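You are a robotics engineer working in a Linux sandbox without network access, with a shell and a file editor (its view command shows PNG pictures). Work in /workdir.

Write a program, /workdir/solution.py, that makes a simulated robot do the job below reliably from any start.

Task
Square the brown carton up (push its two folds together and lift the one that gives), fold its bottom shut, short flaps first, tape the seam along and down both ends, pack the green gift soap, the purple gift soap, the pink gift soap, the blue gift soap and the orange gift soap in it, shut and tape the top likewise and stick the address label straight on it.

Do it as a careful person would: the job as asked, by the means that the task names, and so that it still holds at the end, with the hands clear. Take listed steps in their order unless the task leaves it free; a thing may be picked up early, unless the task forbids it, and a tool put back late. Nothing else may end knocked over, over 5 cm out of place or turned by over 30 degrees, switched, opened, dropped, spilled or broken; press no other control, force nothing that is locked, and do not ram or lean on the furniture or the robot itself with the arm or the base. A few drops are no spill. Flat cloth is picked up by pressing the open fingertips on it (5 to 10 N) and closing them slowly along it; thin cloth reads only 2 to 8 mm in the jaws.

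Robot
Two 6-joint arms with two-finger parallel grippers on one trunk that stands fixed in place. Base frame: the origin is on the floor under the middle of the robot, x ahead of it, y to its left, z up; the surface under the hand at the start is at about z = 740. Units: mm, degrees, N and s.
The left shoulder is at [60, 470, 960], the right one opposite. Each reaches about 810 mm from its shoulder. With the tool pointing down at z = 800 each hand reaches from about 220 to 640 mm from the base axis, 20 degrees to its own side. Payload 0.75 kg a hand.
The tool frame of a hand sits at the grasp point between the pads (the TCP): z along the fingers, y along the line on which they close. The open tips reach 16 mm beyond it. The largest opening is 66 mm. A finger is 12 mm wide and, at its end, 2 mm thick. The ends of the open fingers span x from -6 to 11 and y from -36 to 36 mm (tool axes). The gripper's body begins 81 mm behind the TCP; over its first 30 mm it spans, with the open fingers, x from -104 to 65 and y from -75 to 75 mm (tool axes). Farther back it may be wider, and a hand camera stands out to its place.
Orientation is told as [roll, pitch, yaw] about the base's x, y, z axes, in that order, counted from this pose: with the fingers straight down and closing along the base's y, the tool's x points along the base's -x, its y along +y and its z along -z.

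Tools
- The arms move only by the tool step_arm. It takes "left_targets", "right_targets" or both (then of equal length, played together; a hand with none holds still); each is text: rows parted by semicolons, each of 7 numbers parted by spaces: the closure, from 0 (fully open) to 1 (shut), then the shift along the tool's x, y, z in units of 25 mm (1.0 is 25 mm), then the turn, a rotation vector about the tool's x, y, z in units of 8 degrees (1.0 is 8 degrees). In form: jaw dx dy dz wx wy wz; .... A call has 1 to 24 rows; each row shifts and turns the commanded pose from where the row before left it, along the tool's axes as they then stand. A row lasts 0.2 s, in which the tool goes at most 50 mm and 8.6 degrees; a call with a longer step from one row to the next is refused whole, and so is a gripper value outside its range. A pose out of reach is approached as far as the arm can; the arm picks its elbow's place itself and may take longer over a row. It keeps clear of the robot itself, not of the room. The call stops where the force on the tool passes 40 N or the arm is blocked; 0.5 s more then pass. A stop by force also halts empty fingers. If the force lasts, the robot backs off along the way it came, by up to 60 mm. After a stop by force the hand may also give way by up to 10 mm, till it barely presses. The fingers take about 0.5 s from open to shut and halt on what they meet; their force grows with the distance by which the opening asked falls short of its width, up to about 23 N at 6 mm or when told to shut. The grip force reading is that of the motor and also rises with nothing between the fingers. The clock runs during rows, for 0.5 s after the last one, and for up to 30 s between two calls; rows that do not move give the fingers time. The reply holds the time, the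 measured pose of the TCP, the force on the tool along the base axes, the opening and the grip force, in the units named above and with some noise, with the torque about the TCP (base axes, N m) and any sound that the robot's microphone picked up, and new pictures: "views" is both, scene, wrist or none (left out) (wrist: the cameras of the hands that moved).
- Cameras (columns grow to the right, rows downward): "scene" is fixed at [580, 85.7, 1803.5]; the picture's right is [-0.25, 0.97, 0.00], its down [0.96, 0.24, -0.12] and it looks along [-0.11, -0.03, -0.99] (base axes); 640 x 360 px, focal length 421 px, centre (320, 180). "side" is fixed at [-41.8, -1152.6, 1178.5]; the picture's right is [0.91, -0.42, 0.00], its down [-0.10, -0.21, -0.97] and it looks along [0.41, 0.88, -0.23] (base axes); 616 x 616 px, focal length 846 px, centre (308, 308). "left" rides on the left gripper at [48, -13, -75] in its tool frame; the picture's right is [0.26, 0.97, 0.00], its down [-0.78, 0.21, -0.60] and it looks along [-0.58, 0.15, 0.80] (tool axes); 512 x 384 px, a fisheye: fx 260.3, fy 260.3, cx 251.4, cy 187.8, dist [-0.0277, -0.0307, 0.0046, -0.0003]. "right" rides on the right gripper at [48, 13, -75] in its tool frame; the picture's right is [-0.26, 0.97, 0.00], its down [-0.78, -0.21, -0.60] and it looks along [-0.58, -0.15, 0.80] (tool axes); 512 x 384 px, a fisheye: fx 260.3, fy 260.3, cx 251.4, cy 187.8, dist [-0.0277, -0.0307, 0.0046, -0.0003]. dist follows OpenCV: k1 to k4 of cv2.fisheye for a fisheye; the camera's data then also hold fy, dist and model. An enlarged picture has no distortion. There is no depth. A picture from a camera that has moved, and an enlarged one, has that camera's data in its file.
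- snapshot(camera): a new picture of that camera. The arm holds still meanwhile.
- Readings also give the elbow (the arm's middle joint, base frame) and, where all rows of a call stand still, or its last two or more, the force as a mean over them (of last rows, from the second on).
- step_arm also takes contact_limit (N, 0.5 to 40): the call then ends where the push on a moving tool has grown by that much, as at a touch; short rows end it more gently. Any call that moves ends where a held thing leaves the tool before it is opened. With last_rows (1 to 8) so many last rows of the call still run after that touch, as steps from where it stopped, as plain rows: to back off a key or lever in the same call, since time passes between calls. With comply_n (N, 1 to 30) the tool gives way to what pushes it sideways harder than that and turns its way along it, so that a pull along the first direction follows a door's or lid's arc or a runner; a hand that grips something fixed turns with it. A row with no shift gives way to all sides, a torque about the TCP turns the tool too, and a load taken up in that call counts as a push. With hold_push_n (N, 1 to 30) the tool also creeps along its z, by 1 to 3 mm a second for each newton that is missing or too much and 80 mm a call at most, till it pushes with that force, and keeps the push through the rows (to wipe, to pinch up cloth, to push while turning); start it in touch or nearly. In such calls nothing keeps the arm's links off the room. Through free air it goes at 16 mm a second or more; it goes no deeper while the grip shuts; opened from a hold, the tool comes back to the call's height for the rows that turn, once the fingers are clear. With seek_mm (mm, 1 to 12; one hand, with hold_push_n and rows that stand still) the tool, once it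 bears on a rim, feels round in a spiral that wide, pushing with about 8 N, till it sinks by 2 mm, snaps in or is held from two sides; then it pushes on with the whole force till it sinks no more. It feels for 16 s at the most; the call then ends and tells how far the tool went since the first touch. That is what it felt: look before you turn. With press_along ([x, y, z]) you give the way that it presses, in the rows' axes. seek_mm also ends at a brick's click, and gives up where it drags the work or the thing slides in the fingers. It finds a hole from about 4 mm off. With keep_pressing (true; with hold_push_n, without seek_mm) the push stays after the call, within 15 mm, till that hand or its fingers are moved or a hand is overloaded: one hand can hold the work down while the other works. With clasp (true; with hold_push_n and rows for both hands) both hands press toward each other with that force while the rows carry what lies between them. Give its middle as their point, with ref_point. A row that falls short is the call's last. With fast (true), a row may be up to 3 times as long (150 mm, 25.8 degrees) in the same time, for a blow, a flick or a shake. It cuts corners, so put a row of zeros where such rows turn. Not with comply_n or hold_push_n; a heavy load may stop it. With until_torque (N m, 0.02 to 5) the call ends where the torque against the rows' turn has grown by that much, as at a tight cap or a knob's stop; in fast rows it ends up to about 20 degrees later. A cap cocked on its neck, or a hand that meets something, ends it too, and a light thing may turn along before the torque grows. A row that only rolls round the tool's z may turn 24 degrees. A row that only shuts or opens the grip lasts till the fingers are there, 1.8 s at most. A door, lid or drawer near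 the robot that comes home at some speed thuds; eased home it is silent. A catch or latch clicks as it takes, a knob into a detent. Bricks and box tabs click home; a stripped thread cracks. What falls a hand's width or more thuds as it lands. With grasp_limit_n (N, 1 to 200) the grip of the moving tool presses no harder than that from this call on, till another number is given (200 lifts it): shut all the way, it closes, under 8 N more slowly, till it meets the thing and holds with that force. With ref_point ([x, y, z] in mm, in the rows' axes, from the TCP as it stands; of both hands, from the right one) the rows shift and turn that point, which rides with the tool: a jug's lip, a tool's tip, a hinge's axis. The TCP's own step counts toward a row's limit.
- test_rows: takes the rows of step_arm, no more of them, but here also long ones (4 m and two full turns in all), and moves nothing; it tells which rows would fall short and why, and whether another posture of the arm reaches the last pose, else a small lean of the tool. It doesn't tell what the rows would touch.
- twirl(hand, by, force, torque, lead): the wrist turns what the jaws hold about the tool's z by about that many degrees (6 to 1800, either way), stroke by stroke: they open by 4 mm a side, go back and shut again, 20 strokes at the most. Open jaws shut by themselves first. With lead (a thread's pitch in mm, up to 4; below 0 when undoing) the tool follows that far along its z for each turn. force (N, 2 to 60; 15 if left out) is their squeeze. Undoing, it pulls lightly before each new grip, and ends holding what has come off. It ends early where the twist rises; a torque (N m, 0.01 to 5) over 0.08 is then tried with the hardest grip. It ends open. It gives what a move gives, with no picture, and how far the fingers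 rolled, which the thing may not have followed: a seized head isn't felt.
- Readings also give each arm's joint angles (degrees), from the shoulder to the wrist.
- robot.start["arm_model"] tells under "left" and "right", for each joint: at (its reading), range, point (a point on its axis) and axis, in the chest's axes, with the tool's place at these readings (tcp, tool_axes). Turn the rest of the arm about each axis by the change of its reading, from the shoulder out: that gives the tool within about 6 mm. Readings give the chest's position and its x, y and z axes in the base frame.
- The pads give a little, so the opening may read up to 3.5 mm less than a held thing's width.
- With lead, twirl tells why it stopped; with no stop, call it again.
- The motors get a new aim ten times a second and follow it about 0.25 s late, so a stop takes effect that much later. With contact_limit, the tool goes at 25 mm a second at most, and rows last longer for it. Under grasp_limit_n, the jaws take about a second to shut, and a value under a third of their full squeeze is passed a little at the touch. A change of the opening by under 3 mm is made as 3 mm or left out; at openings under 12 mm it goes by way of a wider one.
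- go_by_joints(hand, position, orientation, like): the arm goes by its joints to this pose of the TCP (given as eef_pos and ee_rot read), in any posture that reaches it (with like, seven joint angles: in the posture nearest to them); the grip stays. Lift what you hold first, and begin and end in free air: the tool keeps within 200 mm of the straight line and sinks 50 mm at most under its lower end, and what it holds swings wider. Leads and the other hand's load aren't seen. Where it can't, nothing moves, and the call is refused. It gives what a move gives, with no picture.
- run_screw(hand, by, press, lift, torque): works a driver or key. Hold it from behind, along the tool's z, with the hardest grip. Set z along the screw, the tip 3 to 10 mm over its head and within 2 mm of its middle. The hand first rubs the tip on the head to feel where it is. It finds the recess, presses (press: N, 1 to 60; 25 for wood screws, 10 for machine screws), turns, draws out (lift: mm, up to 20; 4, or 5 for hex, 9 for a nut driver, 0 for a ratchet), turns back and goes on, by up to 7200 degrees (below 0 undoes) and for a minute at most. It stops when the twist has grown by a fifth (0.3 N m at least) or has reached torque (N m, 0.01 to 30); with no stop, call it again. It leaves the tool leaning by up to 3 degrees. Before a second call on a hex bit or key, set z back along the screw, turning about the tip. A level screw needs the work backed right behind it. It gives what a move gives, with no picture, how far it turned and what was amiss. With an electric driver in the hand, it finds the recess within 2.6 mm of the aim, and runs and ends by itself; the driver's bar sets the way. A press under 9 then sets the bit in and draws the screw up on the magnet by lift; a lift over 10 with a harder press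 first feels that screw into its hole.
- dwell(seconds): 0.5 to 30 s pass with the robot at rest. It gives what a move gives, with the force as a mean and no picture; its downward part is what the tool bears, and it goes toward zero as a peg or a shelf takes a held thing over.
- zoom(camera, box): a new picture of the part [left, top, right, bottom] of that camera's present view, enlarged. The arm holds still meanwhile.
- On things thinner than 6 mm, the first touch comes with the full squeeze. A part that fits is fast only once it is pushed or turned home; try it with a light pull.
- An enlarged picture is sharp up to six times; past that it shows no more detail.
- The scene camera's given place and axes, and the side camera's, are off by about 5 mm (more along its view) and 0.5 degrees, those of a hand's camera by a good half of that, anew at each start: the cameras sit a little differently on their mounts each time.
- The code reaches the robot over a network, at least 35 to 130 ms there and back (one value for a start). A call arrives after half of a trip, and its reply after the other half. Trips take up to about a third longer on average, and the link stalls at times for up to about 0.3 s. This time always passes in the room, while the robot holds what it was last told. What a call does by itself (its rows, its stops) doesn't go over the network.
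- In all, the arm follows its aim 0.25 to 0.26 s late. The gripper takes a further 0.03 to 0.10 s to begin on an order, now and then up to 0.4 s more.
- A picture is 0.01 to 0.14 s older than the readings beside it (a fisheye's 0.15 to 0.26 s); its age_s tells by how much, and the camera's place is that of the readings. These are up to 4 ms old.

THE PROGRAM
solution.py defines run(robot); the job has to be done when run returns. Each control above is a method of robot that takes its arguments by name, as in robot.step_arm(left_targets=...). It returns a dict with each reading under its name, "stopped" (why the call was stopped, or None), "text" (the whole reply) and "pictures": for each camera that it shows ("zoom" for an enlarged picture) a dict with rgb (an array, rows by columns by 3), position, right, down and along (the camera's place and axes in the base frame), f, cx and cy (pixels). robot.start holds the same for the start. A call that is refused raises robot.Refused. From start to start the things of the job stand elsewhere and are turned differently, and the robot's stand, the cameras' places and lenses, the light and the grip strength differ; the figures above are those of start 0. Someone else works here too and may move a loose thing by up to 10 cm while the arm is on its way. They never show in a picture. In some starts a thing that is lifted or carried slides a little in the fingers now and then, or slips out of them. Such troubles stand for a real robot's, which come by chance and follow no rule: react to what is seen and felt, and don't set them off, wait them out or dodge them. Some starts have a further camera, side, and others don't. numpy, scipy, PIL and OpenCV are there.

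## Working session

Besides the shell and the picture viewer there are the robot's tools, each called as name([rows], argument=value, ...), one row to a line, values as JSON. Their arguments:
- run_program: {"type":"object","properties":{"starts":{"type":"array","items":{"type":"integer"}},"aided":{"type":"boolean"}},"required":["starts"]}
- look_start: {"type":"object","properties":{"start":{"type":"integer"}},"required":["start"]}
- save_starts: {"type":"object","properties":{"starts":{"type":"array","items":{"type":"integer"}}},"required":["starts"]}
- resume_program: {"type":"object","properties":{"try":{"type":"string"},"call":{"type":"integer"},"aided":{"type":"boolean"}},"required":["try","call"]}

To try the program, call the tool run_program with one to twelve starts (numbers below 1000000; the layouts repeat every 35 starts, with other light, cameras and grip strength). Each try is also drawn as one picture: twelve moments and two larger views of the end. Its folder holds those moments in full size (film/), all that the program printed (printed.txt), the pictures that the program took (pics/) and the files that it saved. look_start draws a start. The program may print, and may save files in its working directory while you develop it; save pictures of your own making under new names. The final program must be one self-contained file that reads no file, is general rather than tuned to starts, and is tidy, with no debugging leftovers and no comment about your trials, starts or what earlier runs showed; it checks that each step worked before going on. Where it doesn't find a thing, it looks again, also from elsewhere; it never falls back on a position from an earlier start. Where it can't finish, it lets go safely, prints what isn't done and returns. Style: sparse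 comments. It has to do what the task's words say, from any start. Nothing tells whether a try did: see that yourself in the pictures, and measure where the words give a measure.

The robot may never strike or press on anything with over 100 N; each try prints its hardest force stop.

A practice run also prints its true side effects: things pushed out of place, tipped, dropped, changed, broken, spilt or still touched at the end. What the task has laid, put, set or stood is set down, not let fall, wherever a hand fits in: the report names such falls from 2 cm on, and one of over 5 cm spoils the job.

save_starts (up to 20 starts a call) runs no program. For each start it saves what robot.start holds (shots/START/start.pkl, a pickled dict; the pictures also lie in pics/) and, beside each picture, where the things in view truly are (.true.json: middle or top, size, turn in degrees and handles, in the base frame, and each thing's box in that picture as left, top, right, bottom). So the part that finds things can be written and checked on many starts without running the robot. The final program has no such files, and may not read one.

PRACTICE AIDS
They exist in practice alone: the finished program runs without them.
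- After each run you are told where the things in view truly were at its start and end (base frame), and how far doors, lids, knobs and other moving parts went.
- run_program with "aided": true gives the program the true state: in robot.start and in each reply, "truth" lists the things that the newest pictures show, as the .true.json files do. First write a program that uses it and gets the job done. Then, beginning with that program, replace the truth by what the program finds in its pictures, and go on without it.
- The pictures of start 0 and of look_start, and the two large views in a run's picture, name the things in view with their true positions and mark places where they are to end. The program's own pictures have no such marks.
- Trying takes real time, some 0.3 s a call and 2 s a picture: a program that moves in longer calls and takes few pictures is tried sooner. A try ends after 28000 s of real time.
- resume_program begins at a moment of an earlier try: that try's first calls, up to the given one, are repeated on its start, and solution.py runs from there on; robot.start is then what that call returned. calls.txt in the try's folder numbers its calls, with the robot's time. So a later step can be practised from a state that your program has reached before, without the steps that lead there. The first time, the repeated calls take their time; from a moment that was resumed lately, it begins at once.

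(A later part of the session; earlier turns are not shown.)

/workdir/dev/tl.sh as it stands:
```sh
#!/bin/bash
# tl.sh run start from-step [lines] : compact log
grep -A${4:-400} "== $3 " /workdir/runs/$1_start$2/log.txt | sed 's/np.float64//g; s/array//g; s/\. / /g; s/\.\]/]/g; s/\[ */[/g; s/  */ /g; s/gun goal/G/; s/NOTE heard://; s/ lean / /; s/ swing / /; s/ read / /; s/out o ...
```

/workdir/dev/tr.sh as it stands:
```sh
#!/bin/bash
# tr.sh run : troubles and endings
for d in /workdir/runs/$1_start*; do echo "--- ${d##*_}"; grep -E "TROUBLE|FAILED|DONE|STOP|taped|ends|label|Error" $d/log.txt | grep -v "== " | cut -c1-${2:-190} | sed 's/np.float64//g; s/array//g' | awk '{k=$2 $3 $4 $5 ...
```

run_program(starts=[42,67,68,61,41], aided=true)

```text
start 42: the program ran to its end; ended at 882 s after 493 calls; force stops 0; side effects: none; picture: runs/119_start42/film.png
truly, at the start (base frame, mm): brown carton middle [411.0, 112.0, 742.0], turned -91.0 degrees; green gift soap middle [371.0, 313.0, 764.0], turned -2.0 degrees; brown carton inside top [371.0, 113.0, 818.0], turned -91.0 degrees; purple gift soap middle [481.0, 304.0, 764.0], turned -9.0 degrees; pink gift soap middle [378.0, 398.0, 764.0], turned -7.0 degrees; blue gift soap middle [488.0, 388.0, 764.0], turned 0.0 degrees; orange gift soap middle [441.0, 478.0, 764.0], turned -3.0 degrees; address label middle [374.0, -345.0, 824.0], turned -90.0 degrees; brown carton back bottom flap middle [324.0, -36.0, 751.0], turned to 0.0 degrees (shut 90.0, open 0.0); brown carton front bottom flap middle [327.0, 114.0, 742.0], turned to 0.0 degrees (shut 90.0, open 0.0); brown carton right bottom flap middle [327.0, -72.0, 744.0], turned to -0.0 degrees (shut 90.0, open 0.0); brown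 carton left bottom flap middle [332.0, 149.0, 748.0], turned to 0.0 degrees (shut 90.0, open 0.0); brown carton back wall middle [408.0, -38.0, 751.0], turned to 178.0 degrees (shut 90.0, open 0.0); soap board middle [433.0, 393.0, 744.0], turned -5.0 degrees; brown carton left wall middle [412.0, 147.0, 748.0], turned to 2.0 degrees (shut 90.0, open 0.0); brown carton back top flap middle [492.0, -40.0, 751.0], turned to 0.0 degrees (shut 90.0, open 0.0)
truly, at the end (base frame, mm): brown carton middle [383.0, -8.0, 787.0], turned 180.0 degrees; green gift soap middle [442.0, 48.0, 762.0], turned 91.0 degrees; brown carton inside top [383.0, 69.0, 748.0], turned 180.0 degrees; purple gift soap middle [314.0, 48.0, 762.0], turned -92.0 degrees; pink gift soap middle [378.0, 46.0, 759.0], turned -90.0 degrees; blue gift soap middle [432.0, 48.0, 792.0], turned -94.0 degrees; orange gift soap middle [403.0, 414.0, 764.0], turned 1.0 degrees; address label middle [374.0, -345.0, 824.0], turned -90.0 degrees; soap board middle [433.0, 394.0, 744.0], turned -5.0 degrees; brown carton back top flap middle [377.0, 149.0, 871.0], turned to -3.6 degrees (shut 90.0, open 0.0); brown carton back wall middle [377.0, 146.0, 787.0], turned to 92.5 degrees (shut 90.0, open 0.0); brown carton left top flap middle [491.0, 69.0, 867.0], turned to 1.3 degrees (shut 90.0, open 0.0); brown carton back bottom flap middle [377.0, 108.0, 742.0], turned to 90.2 degrees (shut 90.0, open 0.0)
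truly, parts that move: brown carton back bottom flap turns from 90 (shut) to 0 (open) degrees: 0 at the start, -2 to 90.3 on the way, 90.2 at the end; brown carton front bottom flap turns from 90 (shut) to 0 (open) degrees: 0 at the start, -7.6 to 90.3 on the way, 90.1 at the end; brown carton right bottom flap turns from 90 (shut) to 0 (open) degrees: -0 at the start, -0.1 to 150 on the way, 89.9 at the end; brown carton left bottom flap turns from 90 (shut) to 0 (open) degrees: 0 at the start, 0 to 149.8 on the way, 89.9 at the end; brown carton back wall turns from 90 (shut) to 0 (open) degrees: 178 at the start, 45 to 178 on the way, 92.5 at the end; brown carton left wall turns from 90 (shut) to 0 (open) degrees: 2 at the start, 2 to 135 on the way, 87.5 at the end; brown carton back top flap turns from 90 (shut) to 0 (open) degrees: 0 at the start, -58.3 to 17.7 on the way, -3.6 at the end; brown carton left top flap turns from 90 (shut) to 0 (open) degrees: 0 at the start, 0 to 1.4 on the way, 1.3 at the end

start 67: the program ran to its end; ended at 824 s after 481 calls; force stops 1, the hardest at 44 N; side effects: none; picture: runs/119_start67/film.png
truly, at the start (base frame, mm): brown carton middle [394.0, 62.0, 742.0], turned -86.0 degrees; green gift soap middle [302.0, 261.0, 764.0], turned -6.0 degrees; brown carton inside top [354.0, 59.0, 818.0], turned -86.0 degrees; purple gift soap middle [410.0, 245.0, 764.0], turned -13.0 degrees; pink gift soap middle [314.0, 345.0, 764.0], turned -11.0 degrees; blue gift soap middle [423.0, 329.0, 764.0], turned -4.0 degrees; orange gift soap middle [382.0, 421.0, 764.0], turned -7.0 degrees; address label middle [319.0, -400.0, 824.0], turned -91.0 degrees; brown carton front bottom flap middle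 [310.0, 56.0, 742.0], turned to 0.0 degrees (shut 90.0, open 0.0); brown carton left bottom flap middle [311.0, 91.0, 748.0], turned to 0.0 degrees (shut 90.0, open 0.0); brown carton back bottom flap middle [322.0, -94.0, 751.0], turned to 0.0 degrees (shut 90.0, open 0.0); brown carton left wall middle [391.0, 97.0, 748.0], turned to 2.0 degrees (shut 90.0, open 0.0); brown carton back wall middle [405.0, -87.0, 751.0], turned to 178.0 degrees (shut 90.0, open 0.0); brown carton left top flap middle [471.0, 103.0, 748.0], turned to 0.0 degrees (shut 90.0, open 0.0); brown carton front top flap middle [477.0, 69.0, 742.0], turned to 0.0 degrees (shut 90.0, open 0.0); brown carton back top flap middle [489.0, -81.0, 751.0], turned to -0.0 degrees (shut 90.0, open 0.0)
truly, at the end (base frame, mm): brown carton middle [386.0, -67.0, 854.0], turned 91.0 degrees; green gift soap middle [303.0, 264.0, 764.0], turned -5.0 degrees; brown carton inside top [346.0, 9.0, 853.0], turned 91.0 degrees; purple gift soap middle [413.0, 260.0, 764.0], turned -6.0 degrees; pink gift soap middle [314.0, 348.0, 764.0], turned -10.0 degrees; blue gift soap middle [423.0, 333.0, 764.0], turned -3.0 degrees; orange gift soap middle [380.0, 425.0, 764.0], turned -6.0 degrees; address label middle [319.0, -400.0, 824.0], turned -91.0 degrees; brown carton back wall middle [384.0, 87.0, 853.0], turned to 90.8 degrees (shut 90.0, open 0.0); brown carton front top flap middle [470.0, -67.0, 854.0], turned to -1.4 degrees (shut 90.0, open 0.0); brown carton back top flap middle [468.0, 87.0, 853.0], turned to 1.4 degrees (shut 90.0, open 0.0); brown carton right wall middle [385.0, 11.0, 965.0], turned to 89.2 degrees (shut 90.0, open 0.0); brown carton back bottom flap middle [339.0, 48.0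, 854.0], turned to 90.3 degrees (shut 90.0, open 0.0); brown carton right bottom flap middle [344.0, 11.0, 927.0], turned to 90.0 degrees (shut 90.0, open 0.0); brown carton right top flap middle [465.0, 12.0, 965.0], turned to -0.0 degrees (shut 90.0, open 0.0); brown carton front bottom flap middle [340.0, -29.0, 853.0], turned to 90.3 degrees (shut 90.0, open 0.0)
truly, parts that move: brown carton front bottom flap turns from 90 (shut) to 0 (open) degrees: 0 at the start, -4.2 to 90.4 on the way, 90.3 at the end; brown carton left bottom flap turns from 90 (shut) to 0 (open) degrees: 0 at the start, 0 to 155.2 on the way, 91.6 at the end; brown carton back bottom flap turns from 90 (shut) to 0 (open) degrees: 0 at the start, -1.6 to 90.5 on the way, 90.3 at the end; brown carton left wall turns from 90 (shut) to 0 (open) degrees: 2 at the start, 2 to 135 on the way, 89.2 at the end; brown carton back wall turns from 90 (shut) to 0 (open) degrees: 178 at the start, 45 to 178 on the way, 90.8 at the end; brown carton left top flap turns from 90 (shut) to 0 (open) degrees: 0 at the start, 0 to 0 on the way, 0 at the end; brown carton front top flap turns from 90 (shut) to 0 (open) degrees: 0 at the start, -1.6 to 4.6 on the way, -1.4 at the end; brown carton back top flap turns from 90 (shut) to 0 (open) degrees: -0 at the start, -1.4 to 1.9 on the way, 1.4 at the end

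start 68: the program ran to its end; ended at 606 s after 340 calls; force stops 1, the hardest at 40 N; side effects: none; picture: runs/119_start68/film.png
truly, at the start (base frame, mm): brown carton middle [475.0, 168.0, 742.0], turned -76.0 degrees; green gift soap middle [423.0, 378.0, 764.0], turned -2.0 degrees; brown carton inside top [436.0, 159.0, 818.0], turned -76.0 degrees; purple gift soap middle [532.0, 369.0, 764.0], turned -9.0 degrees; pink gift soap middle [429.0, 462.0, 764.0], turned -7.0 degrees; blue gift soap middle [539.0, 454.0, 764.0], turned 0.0 degrees; orange gift soap middle [491.0, 543.0, 764.0], turned -3.0 degrees; address label middle [416.0, -311.0, 824.0], turned -90.0 degrees; brown carton back bottom flap middle [430.0, 2.0, 751.0], turned to 0.0 degrees (shut 90.0, open 0.0); brown carton front bottom flap middle [393.0, 148.0, 742.0], turned to 0.0 degrees (shut 90.0, open 0.0); brown carton back wall middle [511.0, 23.0, 751.0], turned to 178.0 degrees (shut 90.0, open 0.0); brown carton left bottom flap middle [389.0, 183.0, 748.0], turned to 0.0 degrees (shut 90.0, open 0.0); brown carton left wall middle [466.0, 202.0, 748.0], turned to 2.0 degrees (shut 90.0, open 0.0); brown carton back top flap middle [592.0, 43.0, 751.0], turned to 0.0 degrees (shut 90.0, open 0.0); red tape gun middle [504.0, -185.0, 778.0], turned 0.0 degrees; brown carton front top flap middle [556.0, 188.0, 742.0], turned to 0.0 degrees (shut 90.0, open 0.0)
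truly, at the end (base frame, mm): brown carton middle [358.0, -24.0, 861.0], turned -39.0 degrees; green gift soap middle [423.0, 378.0, 764.0], turned -2.0 degrees; brown carton inside top [406.0, 36.0, 901.0], turned -39.0 degrees; purple gift soap middle [532.0, 369.0, 764.0], turned -9.0 degrees; pink gift soap middle [429.0, 462.0, 764.0], turned -7.0 degrees; blue gift soap middle [539.0, 454.0, 764.0], turned 0.0 degrees; orange gift soap middle [491.0, 543.0, 764.0], turned -3.0 degrees; address label middle [416.0, -311.0, 824.0], turned -90.0 degrees; brown carton back bottom flap middle [435.0, 62.0, 907.0], turned to 90.3 degrees (shut 90.0, open 0.0); brown carton left bottom flap middle [350.0, 79.0, 903.0], turned to 90.2 degrees (shut 90.0, open 0.0); brown carton back wall middle [459.0, 92.0, 861.0], turned to 92.5 degrees (shut 90.0, open 0.0); brown carton front bottom flap middle [382.0, 6.0, 907.0], turned to 90.3 degrees (shut 90.0, open 0.0); brown carton right bottom flap middle [467.0, -11.0, 902.0], turned to 91.6 degrees (shut 90.0, open 0.0); brown carton left wall middle [321.0, 104.0, 861.0], turned to 87.5 degrees (shut 90.0, open 0.0); brown carton right wall middle [496.0, -36.0, 861.0], turned to 87.5 degrees (shut 90.0, open 0.0); brown carton back top flap middle [459.0, 92.0, 778.0], turned to 1.0 degrees (shut 90.0, open 0.0)
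truly, parts that move: brown carton back bottom flap turns from 90 (shut) to 0 (open) degrees: 0 at the start, -2.8 to 90.4 on the way, 90.3 at the end; brown carton front bottom flap turns from 90 (shut) to 0 (open) degrees: 0 at the start, -6.5 to 90.3 on the way, 90.3 at the end; brown carton back wall turns from 90 (shut) to 0 (open) degrees: 178 at the start, 45 to 178 on the way, 92.5 at the end; brown carton left bottom flap turns from 90 (shut) to 0 (open) degrees: 0 at the start, 0 to 147 on the way, 90.2 at the end; brown carton left wall turns from 90 (shut) to 0 (open) degrees: 2 at the start, 2 to 135 on the way, 87.5 at the end; brown carton back top flap turns from 90 (shut) to 0 (open) degrees: 0 at the start, 0 to 1.4 on the way, 1 at the end; brown carton front top flap turns from 90 (shut) to 0 (open) degrees: 0 at the start, 0 to 4.8 on the way, 0.2 at the end; brown carton left top flap turns from 90 (shut) to 0 (open) degrees: 0 at the start, 0 to 0.4 on the way, 0.4 at the end

start 61: the program ran to its end; ended at 798 s after 455 calls; force stops 0; side effects: none; picture: runs/119_start61/film.png
truly, at the start (base frame, mm): brown carton middle [401.0, 159.0, 742.0], turned -66.0 degrees; green gift soap middle [507.0, 360.0, 764.0], turned 73.0 degrees; brown carton inside top [364.0, 143.0, 818.0], turned -66.0 degrees; purple gift soap middle [545.0, 463.0, 764.0], turned 66.0 degrees; pink gift soap middle [427.0, 389.0, 764.0], turned 68.0 degrees; blue gift soap middle [465.0, 493.0, 764.0], turned 75.0 degrees; orange gift soap middle [366.0, 470.0, 764.0], turned 72.0 degrees; address label middle [365.0, -337.0, 824.0], turned -89.0 degrees; brown carton back bottom flap middle [385.0, -12.0, 751.0], turned to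 0.0 degrees (shut 90.0, open 0.0); brown carton right bottom flap middle [403.0, -42.0, 744.0], turned to -0.0 degrees (shut 90.0, open 0.0); brown carton back wall middle [461.0, 22.0, 751.0], turned to 178.0 degrees (shut 90.0, open 0.0); brown carton right wall middle [476.0, -10.0, 744.0], turned to 2.0 degrees (shut 90.0, open 0.0); brown carton front bottom flap middle [324.0, 125.0, 742.0], turned to 0.0 degrees (shut 90.0, open 0.0); brown carton left bottom flap middle [313.0, 159.0, 748.0], turned to 0.0 degrees (shut 90.0, open 0.0); brown carton back top flap middle [538.0, 56.0, 751.0], turned to 0.0 degrees (shut 90.0, open 0.0); brown carton left wall middle [386.0, 191.0, 748.0], turned to 2.0 degrees (shut 90.0, open 0.0)
truly, at the end (base frame, mm): brown carton middle [386.0, -2.0, 787.0], turned 178.0 degrees; green gift soap middle [452.0, 48.0, 762.0], turned 89.0 degrees; brown carton inside top [389.0, 74.0, 748.0], turned 178.0 degrees; purple gift soap middle [320.0, 53.0, 762.0], turned 90.0 degrees; pink gift soap middle [385.0, 49.0, 759.0], turned 88.0 degrees; blue gift soap middle [445.0, 439.0, 764.0], turned 74.0 degrees; orange gift soap middle [366.0, 470.0, 764.0], turned 72.0 degrees; address label middle [365.0, -337.0, 824.0], turned -89.0 degrees; soap board middle [446.0, 441.0, 744.0], turned 70.0 degrees; brown carton back top flap middle [385.0, 154.0, 871.0], turned to -3.7 degrees (shut 90.0, open 0.0); brown carton back wall middle [385.0, 151.0, 787.0], turned to 92.4 degrees (shut 90.0, open 0.0); brown carton left top flap middle [497.0, 71.0, 867.0], turned to 0.9 degrees (shut 90.0, open 0.0)
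truly, parts that move: brown carton back bottom flap turns from 90 (shut) to 0 (open) degrees: 0 at the start, -2.1 to 90.4 on the way, 90.2 at the end; brown carton right bottom flap turns from 90 (shut) to 0 (open) degrees: -0 at the start, -0 to 154.4 on the way, 89.9 at the end; brown carton back wall turns from 90 (shut) to 0 (open) degrees: 178 at the start, 45 to 178 on the way, 92.4 at the end; brown carton right wall turns from 90 (shut) to 0 (open) degrees: 2 at the start, 2 to 135 on the way, 87.6 at the end; brown carton front bottom flap turns from 90 (shut) to 0 (open) degrees: 0 at the start, -6.1 to 90.3 on the way, 90.2 at the end; brown carton left bottom flap turns from 90 (shut) to 0 (open) degrees: 0 at the start, 0 to 150 on the way, 89.9 at the end; brown carton back top flap turns from 90 (shut) to 0 (open) degrees: 0 at the start, -59.8 to 18.7 on the way, -3.7 at the end; brown carton left wall turns from 90 (shut) to 0 (open) degrees: 2 at the start, 2 to 135 on the way, 87.6 at the end

start 41: the program ran to its end; ended at 239 s after 140 calls; force stops 0; side effects: none; picture: runs/119_start41/film.png
truly, at the start (base frame, mm): brown carton middle [459.0, 7.0, 742.0], turned -76.0 degrees; green gift soap middle [695.0, 394.0, 764.0], turned -171.0 degrees; brown carton inside top [420.0, -3.0, 818.0], turned -76.0 degrees; purple gift soap middle [585.0, 383.0, 764.0], turned -178.0 degrees; pink gift soap middle [704.0, 310.0, 764.0], turned -176.0 degrees; blue gift soap middle [594.0, 298.0, 764.0], turned -169.0 degrees; orange gift soap middle [658.0, 219.0, 764.0], turned -172.0 degrees; address label middle [417.0, -476.0, 824.0], turned -91.0 degrees; brown carton left bottom flap middle [373.0, 21.0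, 748.0], turned to 0.0 degrees (shut 90.0, open 0.0); brown carton front bottom flap middle [377.0, -14.0, 742.0], turned to 0.0 degrees (shut 90.0, open 0.0); brown carton left wall middle [450.0, 41.0, 748.0], turned to 2.0 degrees (shut 90.0, open 0.0); brown carton back bottom flap middle [414.0, -159.0, 751.0], turned to 0.0 degrees (shut 90.0, open 0.0); brown carton back wall middle [496.0, -138.0, 751.0], turned to 178.0 degrees (shut 90.0, open 0.0); brown carton right bottom flap middle [427.0, -192.0, 744.0], turned to -0.0 degrees (shut 90.0, open 0.0); brown carton left top flap middle [527.0, 61.0, 748.0], turned to 0.0 degrees (shut 90.0, open 0.0); brown carton front top flap middle [540.0, 28.0, 742.0], turned to 0.0 degrees (shut 90.0, open 0.0)
truly, at the end (base frame, mm): brown carton middle [487.0, 19.0, 742.0], turned -93.0 degrees; green gift soap middle [695.0, 394.0, 764.0], turned -171.0 degrees; brown carton inside top [447.0, 21.0, 819.0], turned -93.0 degrees; purple gift soap middle [585.0, 383.0, 764.0], turned -178.0 degrees; pink gift soap middle [704.0, 310.0, 764.0], turned -176.0 degrees; blue gift soap middle [594.0, 298.0, 764.0], turned -169.0 degrees; orange gift soap middle [658.0, 219.0, 764.0], turned -172.0 degrees; address label middle [417.0, -476.0, 824.0], turned -91.0 degrees; label feeder middle [443.0, -477.0, 786.0], turned -91.0 degrees
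truly, parts that move: brown carton left bottom flap turns from 90 (shut) to 0 (open) degrees: 0 at the start, 0 to 0.4 on the way, 0.4 at the end; brown carton front bottom flap turns from 90 (shut) to 0 (open) degrees: 0 at the start, 0 to 0 on the way, -0 at the end; brown carton left wall turns from 90 (shut) to 0 (open) degrees: 2 at the start, 2 to 2 on the way, 2 at the end; brown carton back bottom flap turns from 90 (shut) to 0 (open) degrees: 0 at the start, 0 to 0 on the way, 0 at the end; brown carton back wall turns from 90 (shut) to 0 (open) degrees: 178 at the start, 178 to 178 on the way, 178 at the end; brown carton right bottom flap turns from 90 (shut) to 0 (open) degrees: -0 at the start, -0 to 0.2 on the way, 0.2 at the end; brown carton left top flap turns from 90 (shut) to 0 (open) degrees: 0 at the start, 0 to 0 on the way, 0 at the end; brown carton front top flap turns from 90 (shut) to 0 (open) degrees: 0 at the start, 0 to 0 on the way, 0 at the end
```

```bash
cd /workdir && dev/tr.sh 119 260; dev/tl.sh 119 68 5 | cut -c1-170
```

```text
--- start41
#42 label (([ 19., -56.]), (-1.7))
#135 TROUBLE the carton is not square ['square:1214'] l[  99.  762. 1212.] gap0.0 r[ 300. -631. 1153.] gap65.7
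#138 FAILED Trouble('the carton is not square') ['attempt:1123', 'told:1892', 'square:1214']
--- start42
#43 label (([-9., 78.]), (0.2))
#316 ends {1, -1}
#329 taped 1.00
#486 TROUBLE the orange soap is not under the hand ['<lambda>:1113', 'pack:1575', 'take_soap:1602'] l[441. 485. 839.] gap65.7 r[ 297. -661. 1176.] gap36.5
#491 FAILED Trouble('the orange soap is not under the hand') ['attempt:1123', 'told:1892', '<lambda>:1113', 'pack:1575', 'take_soap:1602']
--- start61
#43 label (([-25.,  86.]), (1.1))
#295 ends {1, -1}
#308 taped 1.00
#448 TROUBLE the blue soap is not under the hand ['<lambda>:1113', 'pack:1575', 'take_soap:1602'] l[462. 493. 838.] gap65.8 r[ 294. -669. 1177.] gap36.5
#453 FAILED Trouble('the blue soap is not under the hand') ['attempt:1123', 'told:1892', '<lambda>:1113', 'pack:1575', 'take_soap:1602']
--- start67
#43 label (([-72.,  15.]), (-0.9))
#319 ends {1, -1}
#331 taped 0.90
#432 ends {1, -1}
#444 taped 1.00
#474 STOP stopped in row 2 (right hand): the force on the tool passed its limit at 44 N (the readings are from after the stop); the commande
#474 TROUBLE stopped in row 2 (right hand): the force on the tool passed its limit at 44 N (the readings are from after the stop); the commanded pose is now the me ['turn_over:1482', 'clasp:1505', 'approach:392', 'go:403'] l[410. 126. 853.] gap0.0 r[ 408. -106
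#479 FAILED Trouble('stopped in row 2 (right hand): the force on the tool passed its limit at 44 N (the readings are from after the stop); the commanded pose is now the measured one') ['attempt:1123', 'told:1892', 'turn_over:1482', 'clasp:1505', 'approach:392'
--- start68
#43 label (([ 28., 111.]), (0.3))
#321 STOP stopped in row 4 (right hand): the force on the tool passed its limit at 40 N (the readings are from after the stop); the commande
#334 TROUBLE stopped in row 4 (right hand): the force on the tool passed its limit at 40 N (the readings are from after the stop); the commanded pose is now the me ['tape:1383', 'run_tape:1916', 'run_tape:1447', 'cut:1092'] l[ 434.  119. 1034.] gap0.0 r[ 444. 
#338 FAILED Trouble('stopped in row 4 (right hand): the force on the tool passed its limit at 40 N (the readings are from after the stop); the commanded pose is now the measured one') ['attempt:1123', 'told:1892', 'tape:1383', 'run_tape:1916', 'run_tape:1447']
#229 == 5 tape the bottom t435 real431
#238 followed 5 l at [91 -1 9] lag [1 1 -4] push [3 -1 -5]
#239 end hold_shut lz915
#245 glance (([4., 3]), 0)
#257 gap 23.0 N 9.6 lag [-1.1 -1.9 -0.5]
#260 gap 21.9 N 32.5 lag [0.1 1.1 2.7]
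#261 end take_gun lz915 rz969
#264 see -1 [-0 1 1 -4] 0.60 goal [-144 -1 -45] [-143 -4 -51] F0 g21.9 true [-145 -2 -51] [-1 -0 0] tls -47 13 -6
#274 see -1 [-0 2 1 -4] 0.61 goal [-125 -1 -43] [-124 -2 -43] F5 g21.9 true [-127 3 -49] [-1 -0 2] tls -46 14 -6
#275  rip
#276  rip
#277 stroke (-1, -46, -2, 2) True 2 goal [-124 0 -2] [-124 -1 -2] F5 g21.9 true [-127 4 -6] [-1 -1 1] tls -45 16 -4
#279 see 0 [0 -1 1 -2] 0.44 goal [-98 -1 27] [-89 1 27] F0 g21.9 true [-92 -4 27] [1 -5 -2] tls -17 6 0
#285  rip
#289 see 0 [0 -0 -0 -0] 0.44 goal [-91 1 12] [-94 0 12] F5 g21.9 true [-93 -4 15] [1 -1 -2] tls -20 3 -4
#290  rip, rip
#291  rip, rip
#292 stroke (0, -94, 30, 4) True 5 goal [30 -0 12] [17 -2 12] F5 g21.9 true [19 2 15] [-0 1 -1] tls -17 4 -6
#298 see 0 [0 1 1 -0] 0.39 goal [30 2 13] [18 -1 13] F5 g21.9 true [20 -4 14] [1 -2 -3] tls -17 4 -2
#299  rip, rip
#300  rip
#301 stroke (0, 30, 102, 2) True 3 goal [102 0 13] [93 1 13] F5 g21.9 true [94 4 15] [-0 1 -0] tls -17 4 -6
#303 see 0 [0 -0 1 0] 0.37 goal [101 -0 31] [100 -1 30] F0 g21.9 true [102 5 33] [-1 1 0] tls -18 4 -6
#305 see 1 [0 1 -4 3] 0.33 goal [147 -1 -14] [150 -2 -16] F0 g21.9 true [150 2 -15] [1 0 -0] tls 51 19 9
#312  rip
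#315 see 1 [-0 6 -2 2] 0.31 goal [132 3 -13] [127 5 -11] F6 g23.0 true [129 5 -12] [1 4 -2] tls 51 18 9
#316  rip
#317  rip
#318 stroke (1, -12, -60, 2) True 3 goal [127 0 -60] [123 0 -56] F6 g23.2 true [129 2 -60] [-0 5 -3] tls 51 16 9
#319  snap
#321 STOP stopped in row 4 (right hand): the force on the tool passed its limit at 40 N (the readings are from after the stop); the commande
#331 gap 23.5 N 11.3 lag [-1 -0.2 -1.9]
#334 end put_gun
#334 TROUBLE stopped in row 4 (right hand): the force on the tool passed its limit at 40 N (the readings are from after the stop); the commanded pose 
#336 w88 b[92 90 90 90] t[? ? 0 ?]
#338 FAILED Trouble('stopped in row 4 (right hand): the force on the tool passed its limit at 40 N (the readings are from after the stop); the command
#340 w88 b[92 90 90 90] t[? ? ? 1]
```

```bash
cd /workdir && dev/tl.sh 119 41 1 | cut -c1-330; grep -E "zero|lift" runs/119_start*/log.txt | sed 's/np.float64//g; s/array//g; s/  */ /g' | cut -c6-330; dev/tl.sh 119 67 6; grep "#334 TROUBLE" runs/119_start68/log.txt | cut -c230-; grep "TROUBLE" runs/119_start67/log.txt | cut -c200-; cat dev/show.py dev/film.py
```

```text
#53 == 1 square the carton t92 real73
#71 look lying [472 15 0 2 0 0 0 0] moved [2 -5 0] true-est [6.9 -1.2 -1.1] w2 b[-0 0 0 0] t[? 0 ? ?]
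#86 felt left 23.6/5 21.4/5 19.7/5 18.6/6 16.7/5 16.3/6 16.0/8 15.8/8 15.8/9 15.8/12
#94 end pin lz744
#95 look lying [478 15 -2 2 0 0 0 0] moved [5 1 -2] true-est [6.8 -1.7 -1.1] w2 b[-0 0 -0 0] t[? ? 0 ?]
#114 felt right 16.8/4 15.0/4 13.5/5 13.1/4 11.5/3 9.6/4 8.1/5 7.2/5 5.5/5 3.8/5 1.7/4 1.3/5 1.1/12
#132 lift dip44 17/4.2 19/4.2/-7,-2 18/4.2/-7,-4 18/4.2/-9,-3 19/4.2/-8,-3 18/4.2/-8,-3 18/4.2/-8,-3 19/4.2/-9,-4 18/4.2/-9,-5 20/4.2/-9,-4 19/4.2/-7,
#135 look lying [481 21 -3 2 0 0 0 0] moved [3 6 -1] true-est [6.5 -1.9 -1 ] w2 b[0 0 -0 0] t[? ? 0 ?]
#135 TROUBLE the carton is not square ['square:1214'] l[99 762 1212] gap0.0 r[300 -631 1153] gap65.7
#137 w? b[? ? ? ?] t[? ? ? ?]
#138 FAILED Trouble('the carton is not square') ['attempt:1123', 'told:1892', 'square:1214']
#140 w? b[? ? ? ?] t[? ? ? ?]
119_start41/log.txt:#53 zero [-0.5 -0. -0.2 0.3 2.8 1.9] [ 0.1 -0.1 0.2 -0. 1.1 2.5] bounds 300 -281 190 Thing(middle=([684. , -63.5, 740. ]), angle=(0.0)) n 10
119_start41/log.txt:#132 lift dip44 17/4.2 19/4.2/-7,-2 18/4.2/-7,-4 18/4.2/-9,-3 19/4.2/-8,-3 18/4.2/-8,-3 18/4.2/-8,-3 19/4.2/-9,-4 18/4.2/-9,-5 20/4.2/-9,-4 19/4.2/-7,-5
119_start42/log.txt:#53 zero [-0.2 -0.2 -0.2 -0.9 0.9 1.5] [-0.1 -0.3 -0.2 1.6 -1.3 0. ] bounds 262 -143 280 Thing(middle=([648. , 42.4, 740. ]), angle=(0.0)) n 9
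119_start42/log.txt:#126 lift dip42 20/5.8 21/5.8/1,1 20/5.8/2,1 22/5.8/-2,-1 21/5.8/-3,1 21/5.8/-3,0 20/5.8/-3,-0 21/5.8/-5,-2 21/5.8/-6,-4 22/5.8/-8,-10 24/6.1/-4,-20
119_start61/log.txt:#53 zero [ 0.7 0.1 0.1 -2.8 0.7 -2.4] [-0.5 -0.2 -0.2 1.9 0.6 0.6] bounds 258 -135 317 Thing(middle=([634. , 93.3, 740. ]), angle=(2.0)) n 9
119_start61/log.txt:#121 lift dip43 25/3.8 18/4.0/0,2 20/4.0/0,1 20/4.0/-1,1 19/4.0/-2,1 19/4.0/-1,1 20/4.0/-2,1 19/4.0/-4,-2 20/4.0/-6,-4 19/4.0/-7,-5 22/4.3/-4,-14
119_start67/log.txt:#47 zero [ 0.2 -0.3 0.1 0.2 0.3 -4.7] [ 1.4 0.2 -0.1 -3.9 0.1 2.6] bounds 206 -208 210 Thing(middle=([554. , -14.8, 740. ]), angle=(-8.0)) n 10
119_start67/log.txt:#117 lift dip48 18/7.0 19/7.0/-1,1 18/7.0/0,2 19/7.0/0,1 19/7.2/10,9 16/4.0/-1,1 16/4.0/-3,-0 16/4.0/-4,-2 15/4.0/-4,-1 16/4.0/-3,-3 15/3.9/-3,-11
119_start68/log.txt:#53 zero [-1.3 -0.1 0.2 1.7 1.8 1.5] [ 1.1 -0.1 -0. -1.1 -1.1 -0.5] bounds 306 -111 342 Thing(middle=([650. , 99.4, 740. ]), angle=(5.0)) n 9
119_start68/log.txt:#144 lift dip42 18/3.1 17/3.2/1,2 18/3.2/2,2 18/3.2/-2,-3 18/3.2/-0,0 16/3.2/-1,-1 18/3.2/-1,-0 17/3.2/-6,-7 18/3.2/-3,-2 18/3.2/-4,-5 18/3.1/-3,-15
#444 == 6 turn the carton over t746 real889
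#463 look on its [385 8 90 90 -2 2 -1 -1] moved [0 1 0] true-est [0.3 2.3 2 ] 1 w89 b[90 92 90 90] t[? ? -1 1]
#474 STOP stopped in row 2 (right hand): the force on the tool passed its limit at 44 N (the readings are from after the stop); the commande
#474 TROUBLE stopped in row 2 (right hand): the force on the tool passed its limit at 44 N (the readings are from after the stop); the commanded pose 
#476 w89 b[90 92 90 90] t[? ? -1 1]
#479 FAILED Trouble('stopped in row 2 (right hand): the force on the tool passed its limit at 44 N (the readings are from after the stop); the command
#481 w89 b[90 ? 90 90] t[-0 ? -1 1]
4.  119. 1034.] gap0.0 r[ 444. -188.  926.] gap36.2
pproach:392', 'go:403'] l[410. 126. 853.] gap0.0 r[ 408. -106.  877.] gap66.0
"show.py cols scale run:start:n,n,n ..."
from ld import *
cols,sc=int(sys.argv[1]),float(sys.argv[2]); ims=[]
for a in sys.argv[3:]:
    r,s,ns=a.split(':'); D=glob.glob(f'/workdir/runs/{r}_start{s}')[0]; have=sorted(int(f[-8:-4]) for f in glob.glob(D+'/shot/*.pkl'))
    for n in ns.split(','):
        for k in ([h for h in have if int(n.split('-')[0])<=h<=int(n.split('-')[1])] if '-' in n else [min(have,key=lambda h:abs(h-int(n)))]):
            d=shot(f'{D}/shot/{k:04d}.pkl'); im=d['rgb']; f=sc*640/im.shape[1] if im.shape[1]>im.shape[0] else sc*480/im.shape[0]; im=cv2.resize(im,None,fx=f,fy=f,interpolation=cv2.INTER_AREA); cv2.putText(im,f'{s}#{k}',(4,16),0,.55,(255,255,0),2); ims.append(im)
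sheet(ims,cols)
"film.py cols scale run:start:i,i [crop l,t,r,b]"
from ld import *
cols,sc=int(sys.argv[1]),float(sys.argv[2]); ims=[]
for a in sys.argv[3:]:
    r,s,ns,*c=a.split(':')
    for n in ns.split(','):
        f=glob.glob(f'/workdir/runs/{r}_start{s}/film/{int(n):02d}_*')[0]; im=cv2.imread(f)[...,::-1]; print(im.shape,end='')
        if c: l,t,rr,b=map(int,c[0].split(',')); im=im[t:b,l:rr]
        im=cv2.resize(im,None,fx=sc,fy=sc,interpolation=cv2.INTER_AREA if sc<1 else cv2.INTER_CUBIC); cv2.putText(im,s+' '+f.split('_')[-1][:-4],(4,16),0,.55,(255,255,0),2); ims.append(im)
sheet(ims,cols)
```

```bash
cd /workdir/dev && python3 show.py 3 0.8 119:67:475,476 119:68:318,335 119:41:95,135
```

```text
(no output)
```

View /workdir/v/a.png

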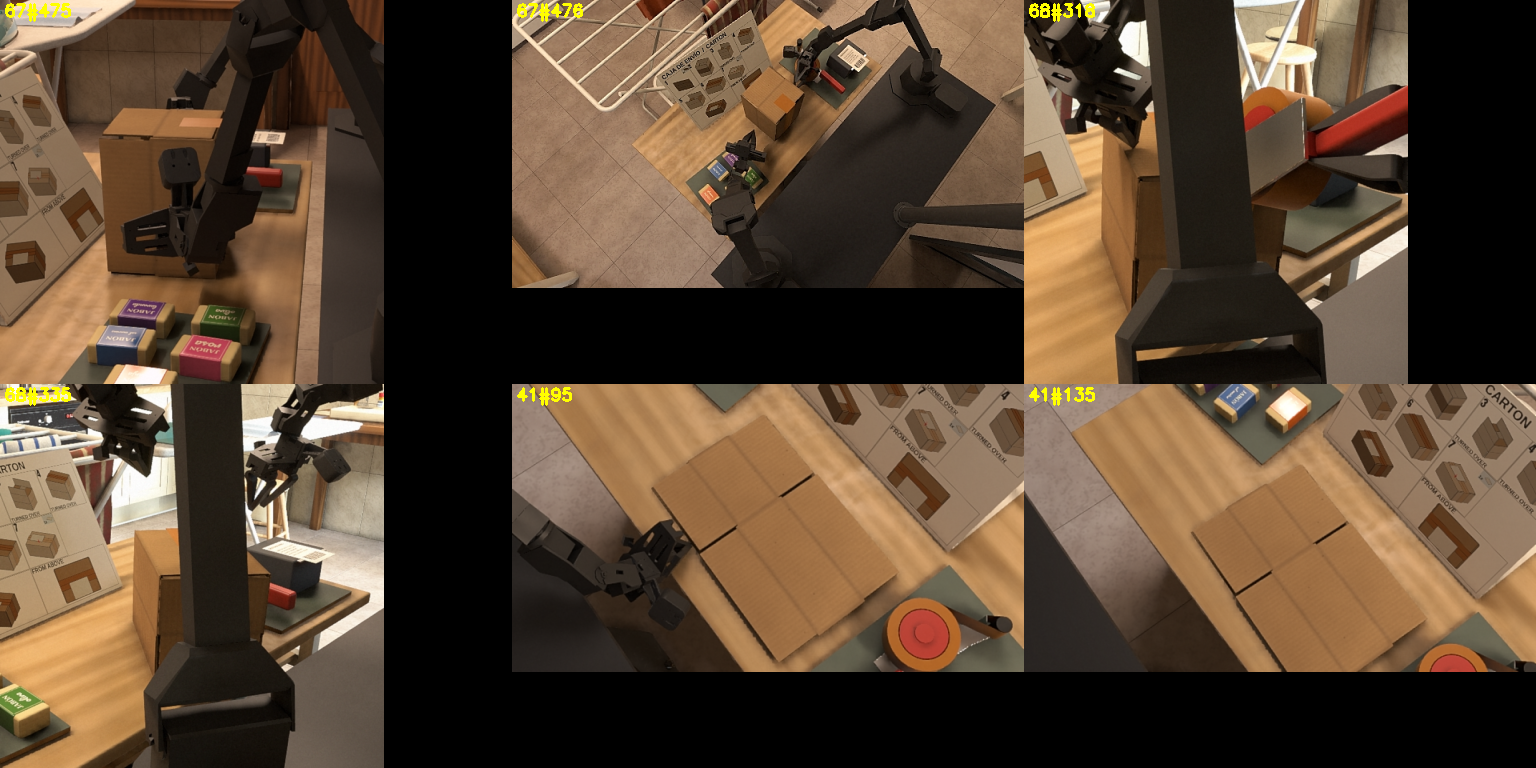

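```bash
cd /workdir && for d in runs/119_start* runs/115_start*; do echo "${d:5} $(grep -E 'felt left' $d/log.txt | head -1| awk '{print $NF}') $(grep -A1 'end pin' $d/log.txt | grep -o 'moved.*est[^]]*]' | head -1 | sed 's/  */ /g') R$(grep -E 'felt right' $d/log.txt | head -1| awk '{print $NF}') $(grep ' lift ' $d/log.txt | head -1| cut -d' ' -f3-8)"; done
```

```text
119_start41 15.8/12 moved [ 5 1 -2] true-est [ 6.8 -1.7 -1.1] R1.1/12 dip44 17/4.2 19/4.2/-7,-2 18/4.2/-7,-4 18/4.2/-9,-3 19/4.2/-8,-3
119_start42 14.8/12 moved [ 8 1 -2] true-est [-4.7 -6. -1.1] R4.0/10 dip42 20/5.8 21/5.8/1,1 20/5.8/2,1 22/5.8/-2,-1 21/5.8/-3,1
119_start61 13.0/12 moved [ 6 1 -2] true-est [ 1.1 -2.8 -1.1] R2.6/14 dip43 25/3.8 18/4.0/0,2 20/4.0/0,1 20/4.0/-1,1 19/4.0/-2,1
119_start67 15.3/12 moved [ 2 -2 0] true-est [ 2.2 2.6 -1.1] R1.7/10 dip48 18/7.0 19/7.0/-1,1 18/7.0/0,2 19/7.0/0,1 19/7.2/10,9
119_start68 11.5/13 moved [ 7 1 -2] true-est [ 2.8 -3.7 -1.1] R3.1/14 dip42 18/3.1 17/3.2/1,2 18/3.2/2,2 18/3.2/-2,-3 18/3.2/-0,0
115_start42 14.2/12 moved [0 0 0] true-est [-3.6 -6.5 -1.1] R4.4/11 dip44 5/6.3 4/6.2/-7,-3 5/6.2/-7,-4 7/6.2/-7,-4 6/6.2/-8,-3
115_start61 12.9/12 moved [ 7 1 -2] true-est [ 0.7 -2.6 -1.1] R2.7/9 dip42 19/4.2 19/4.4/0,2 19/4.4/0,1 20/4.4/-2,-2 20/4.4/-2,-1
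115_start64 11.4/11 moved [ 2 -1 0] true-est [-1.7 -5.7 -1.1] R11.0/21 dip49 15/2.8 16/2.8/4,2 15/2.8/5,1 14/2.8/5,1 16/2.9/6,1
115_start67 15.3/11 moved [ 3 0 -1] true-est [ 2.4 2.1 -1.1] R1.8/10 dip44 3/7.3 3/7.2/-1,1 4/7.2/0,1 3/7.2/-0,-0 2/7.2/-2,0
115_start68 10.9/13 moved [ 1 -1 0] true-est [ 3.4 -3.8 -1.1] R3.6/11 dip43 10/2.9 4/1.2/-3,-0 5/1.1/-5,-2 5/1.1/-5,-2 4/1.1/-6,-2
```

```bash
cd /workdir && dev/tl.sh 119 67 5 42 | grep -E "see|stroke|gap|snap" | cut -c1-140; dev/tl.sh 119 42 5 42 | grep -E "see|stroke|gap|snap" | cut -c1-140; cd dev; python3 show.py 3 0.7 119:67:331,444 119:42:329 119:61:308 119:68:340
```

```text
#233 gap 22.9 N 10.5 lag [2.5 1.6 2.1]
#236 gap 21.7 N 26.0 lag [2.9 1.5 3.9]
#240 see -1 [1 1 -4 3] 0.44 goal [-135 -4 -43] [-135 -6 -47] F0 g21.7 true [-139 -4 -54] [0 -0 -0] tls -50 -0 -2
#250 see -1 [3 -4 -4 3] 0.42 goal [-124 -4 -42] [-123 -6 -44] F5 g22.3 true [-127 -2 -51] [2 -4 2] tls -50 0 -2
#253 stroke (-1, -46, -2, 2) True 2 goal [-123 -0 -2] [-121 -1 -2] F5 g22.6 true [-127 -3 -12] [4 -6 1] tls -48 2 -0
#255 see 0 [1 -1 -2 3] 0.40 goal [-89 7 38] [-84 8 40] F0 g22.0 true [-92 15 29] [-0 0 3] tls -23 2 -6
#265 see 0 [5 5 -1 3] 0.44 goal [-82 -7 25] [-90 -10 25] F5 g22.0 true [-97 -11 14] [3 -0 -3] tls -24 -1 -0
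#275 see 0 [5 3 -2 4] 0.39 goal [-97 -3 21] [-101 -5 21] F5 g22.0 true [-106 -5 14] [5 3 0] tls -20 0 -1
#278 stroke (0, -94, 30, 4) True 5 goal [30 -0 21] [20 -3 20] F5 g22.0 true [16 -10 14] [7 2 -2] tls -20 -0 2
#285 see 0 [7 5 -1 4] 0.43 goal [33 -5 24] [23 -7 22] F5 g22.3 true [17 -11 14] [7 2 -2] tls -20 -0 2
#295 see 0 [8 5 -1 4] 0.41 goal [30 -1 23] [24 0 22] F5 g22.3 true [18 7 15] [6 6 2] tls -21 1 -5
#298 stroke (0, 30, 102, 2) True 4 goal [102 -0 22] [92 -1 21] F5 g22.3 true [86 -3 14] [8 4 -0] tls -20 1 0
#300 see 0 [8 0 -1 4] 0.40 goal [91 -2 25] [90 -3 25] F0 g22.0 true [90 4 20] [6 2 1] tls -18 3 -0
#302 see 1 [6 1 4 -1] 0.36 goal [138 4 -10] [140 1 -15] F0 g22.0 true [138 4 -18] [6 2 1] tls 58 5 1
#312 see 1 [8 9 4 -2] 0.32 goal [133 -4 -13] [129 3 -10] F7 g23.6 true [128 3 -15] [8 9 -1] tls 57 5 -1
#315 stroke (1, -12, -60, 2) True 2 goal [129 0 -60] [126 4 -56] F7 g23.9 true [128 -0 -64] [10 11 -0] tls 57 5 -2
#316  snap
#325 gap 22.9 N 9.1 lag [-0.4 -0.5 0.3]
#356 gap 22.9 N 12.3 lag [0 1.2 0.9]
#359 gap 21.7 N 25.6 lag [1.3 1 1.7]
#239 gap 23.1 N 11.1 lag [-1.6 2.6 -1.4]
#242 gap 21.9 N 20.3 lag [0.3 2 7.4]
#246 see -1 [-1 -0 1 -2] 0.63 goal [-144 2 -46] [-144 -1 -52] F0 g21.9 true [-143 -3 -53] [-1 0 0] tls -49 6 -4
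#256 see -1 [0 -3 1 -1] 0.59 goal [-129 -3 -49] [-128 -1 -47] F5 g22.3 true [-127 -4 -47] [1 -2 1] tls -49 6 -2
#259 stroke (-1, -46, -2, 2) True 2 goal [-128 0 -2] [-124 -0 -1] F5 g22.7 true [-126 -3 -4] [1 -3 2] tls -48 6 -3
#261 see 0 [-0 -1 1 -2] 0.46 goal [-89 2 35] [-87 7 37] F0 g22.1 true [-90 9 33] [-0 -0 2] tls -23 1 -5
#271 see 0 [-0 1 -2 1] 0.49 goal [-87 1 8] [-95 0 7] F5 g23.0 true [-89 -2 13] [0 3 -4] tls -26 -0 -2
#274 stroke (0, -94, 30, 4) True 5 goal [30 0 7] [16 -0 6] F5 g23.0 true [25 -8 14] [1 2 -5] tls -25 -0 1
#281 see 0 [-1 -5 3 -2] 0.48 goal [13 2 1] [1 1 -0] F5 g23.0 true [29 -5 13] [1 3 -5] tls -25 0 -0
#284 stroke (0, 30, 102, 2) True 3 goal [102 -0 -0] [91 -4 -6] F5 g23.1 true [118 -1 9] [-1 5 -3] tls -28 -2 -5
#286 see 0 [-0 0 -2 1] 0.41 goal [117 -1 40] [116 -1 38] F0 g21.9 true [115 2 37] [-1 1 -0] tls -25 -1 -4
#288 see 1 [1 1 -2 1] 0.47 goal [143 -3 -11] [146 -1 -14] F0 g21.9 true [146 1 -15] [1 -1 -1] tls 53 15 6
#298 see 1 [8 17 -1 -0] 0.44 goal [132 -22 -21] [131 -14 -16] F6 g25.6 true [129 -11 -17] [8 16 0] tls 50 15 -5
#308 see 1 [10 19 -0 -2] 0.46 goal [132 -6 -17] [132 -1 -14] F6 g26.1 true [127 2 -13] [10 17 1] tls 53 15 -3
#311 stroke (1, -12, -60, 2) True 3 goal [132 -0 -60] [128 1 -58] F6 g26.9 true [127 2 -61] [12 19 2] tls 56 14 -1
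#313  snap
#323 gap 23.1 N 9.8 lag [0.1 -0.4 -0.4]
```

View /workdir/v/a.png

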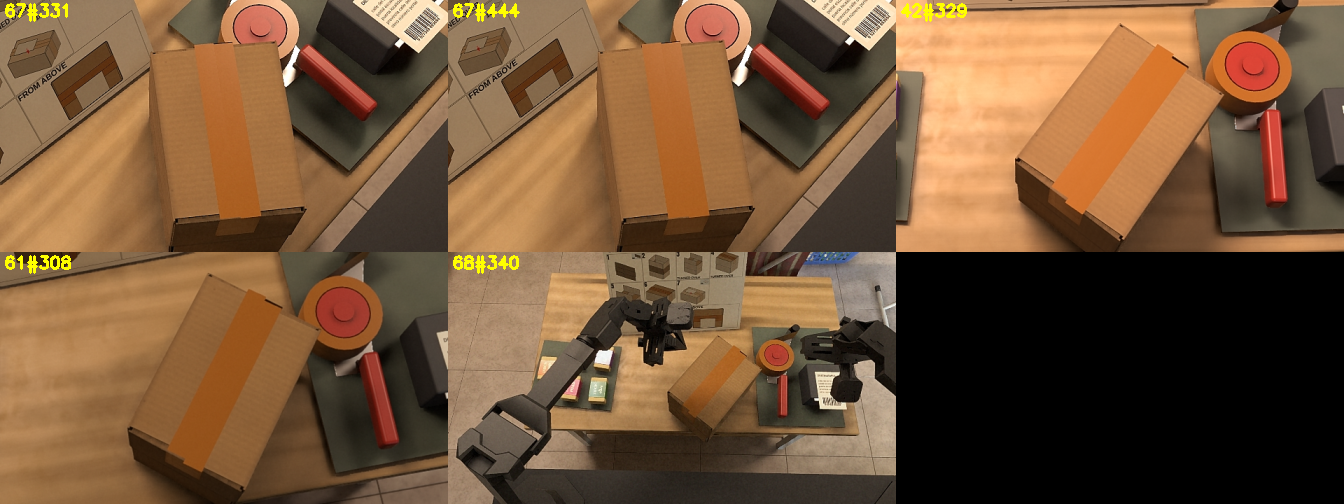

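```bash
cd /workdir/dev && cat t_tp.py ld.py | head -60
```

```text
from tl import *
for pat in ('107*','109*','110*'):
  for d,p,e,fr in looks(pat):
    if e.flaps.min()<80: continue
    c,s=e.fitted(Edges(p,e.middle),20,10)
    red,_,blue=cv2.blur(p.colours(grid(c.top,c.angle+90,100,60,2)),(3,3)).transpose(2,0,1); o=np.log((red+10)/(blue+10))
    x=o[:,22:39].max(axis=1)-np.median(o[:,np.r_[:13,-13:0]],axis=1); y=np.median(o[:,22:39],axis=1)-np.median(o[:,np.r_[:13,-13:0]],axis=1)
    print(d['name'],round(taped_part(p,c),2),(100*x[::8]).round().astype(int),(100*y[::8]).round().astype(int))
import sys,glob,pickle,numpy as np,cv2
def code(*names):
    G={}
    exec(compile(''.join(open('/workdir/f/'+n).read() for n in names),'sol','exec'),G); return G
def shot(f):
    d=pickle.load(open(f,'rb')); d['rgb']=cv2.imdecode(d['png'],1)[...,::-1].copy(); d['file']=f; return d
def sheet(ims,cols,out='/workdir/v/a.png'):
    h=max(i.shape[0] for i in ims); w=max(i.shape[1] for i in ims); ims=[cv2.copyMakeBorder(i,0,h-i.shape[0],0,w-i.shape[1],0) for i in ims]
    while len(ims)%cols: ims.append(ims[0]*0)
    cv2.imwrite(out,np.vstack([np.hstack(ims[i:i+cols]) for i in range(0,len(ims),cols)])[...,::-1])
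np.set_printoptions(precision=1,suppress=True,linewidth=170)
def old(run,n):
    import json
    f=f'/workdir/runs/{run}_start20/pics/{n:03d}_zoom'; d=json.load(open(f+'.json')); d['rgb']=cv2.imread(f+'.png')[...,::-1].copy(); return d
def draw(G,pic,quads,im=None,col=(0,255,255),txt=None):
    im=pic.rgb.copy() if im is None else im; E=G['Edges'].__new__(G['Edges']); E.picture=pic
    a,b,t=E.visible(quads); c=quads.reshape(-1,3)
    for p in pic.pixel(c[a]+(c[b]-c[a])*t): cv2.circle(im,(int(round(p[0])),int(round(p[1]))),1,col,-1)
    if txt: cv2.putText(im,txt,(102,16),0,.55,(255,255,0),2)
    return im
def overviews():
    import json
    O={}
    for s in (30,5,13,22):
        f=f'/workdir/runs/104_start{s}/pics/'; n=sorted(glob.glob(f+'*scene.png'))[1][:-4]; d=json.load(open(n+'.json')); d['rgb']=cv2.imread(n+'.png')[...,::-1].copy(); O[s]=d
    for r in sorted(glob.glob('/workdir/runs/1*_start*')):
        for f in sorted(glob.glob(r+'/shot/000*.pkl')):
            d=shot(f)
            if d['camera']=='scene' and d['f']<500: O[int(r.split('start')[1])]=d; break
    return O
import os; os.path.exists('/workdir/v/a.png') and os.remove('/workdir/v/a.png')
```

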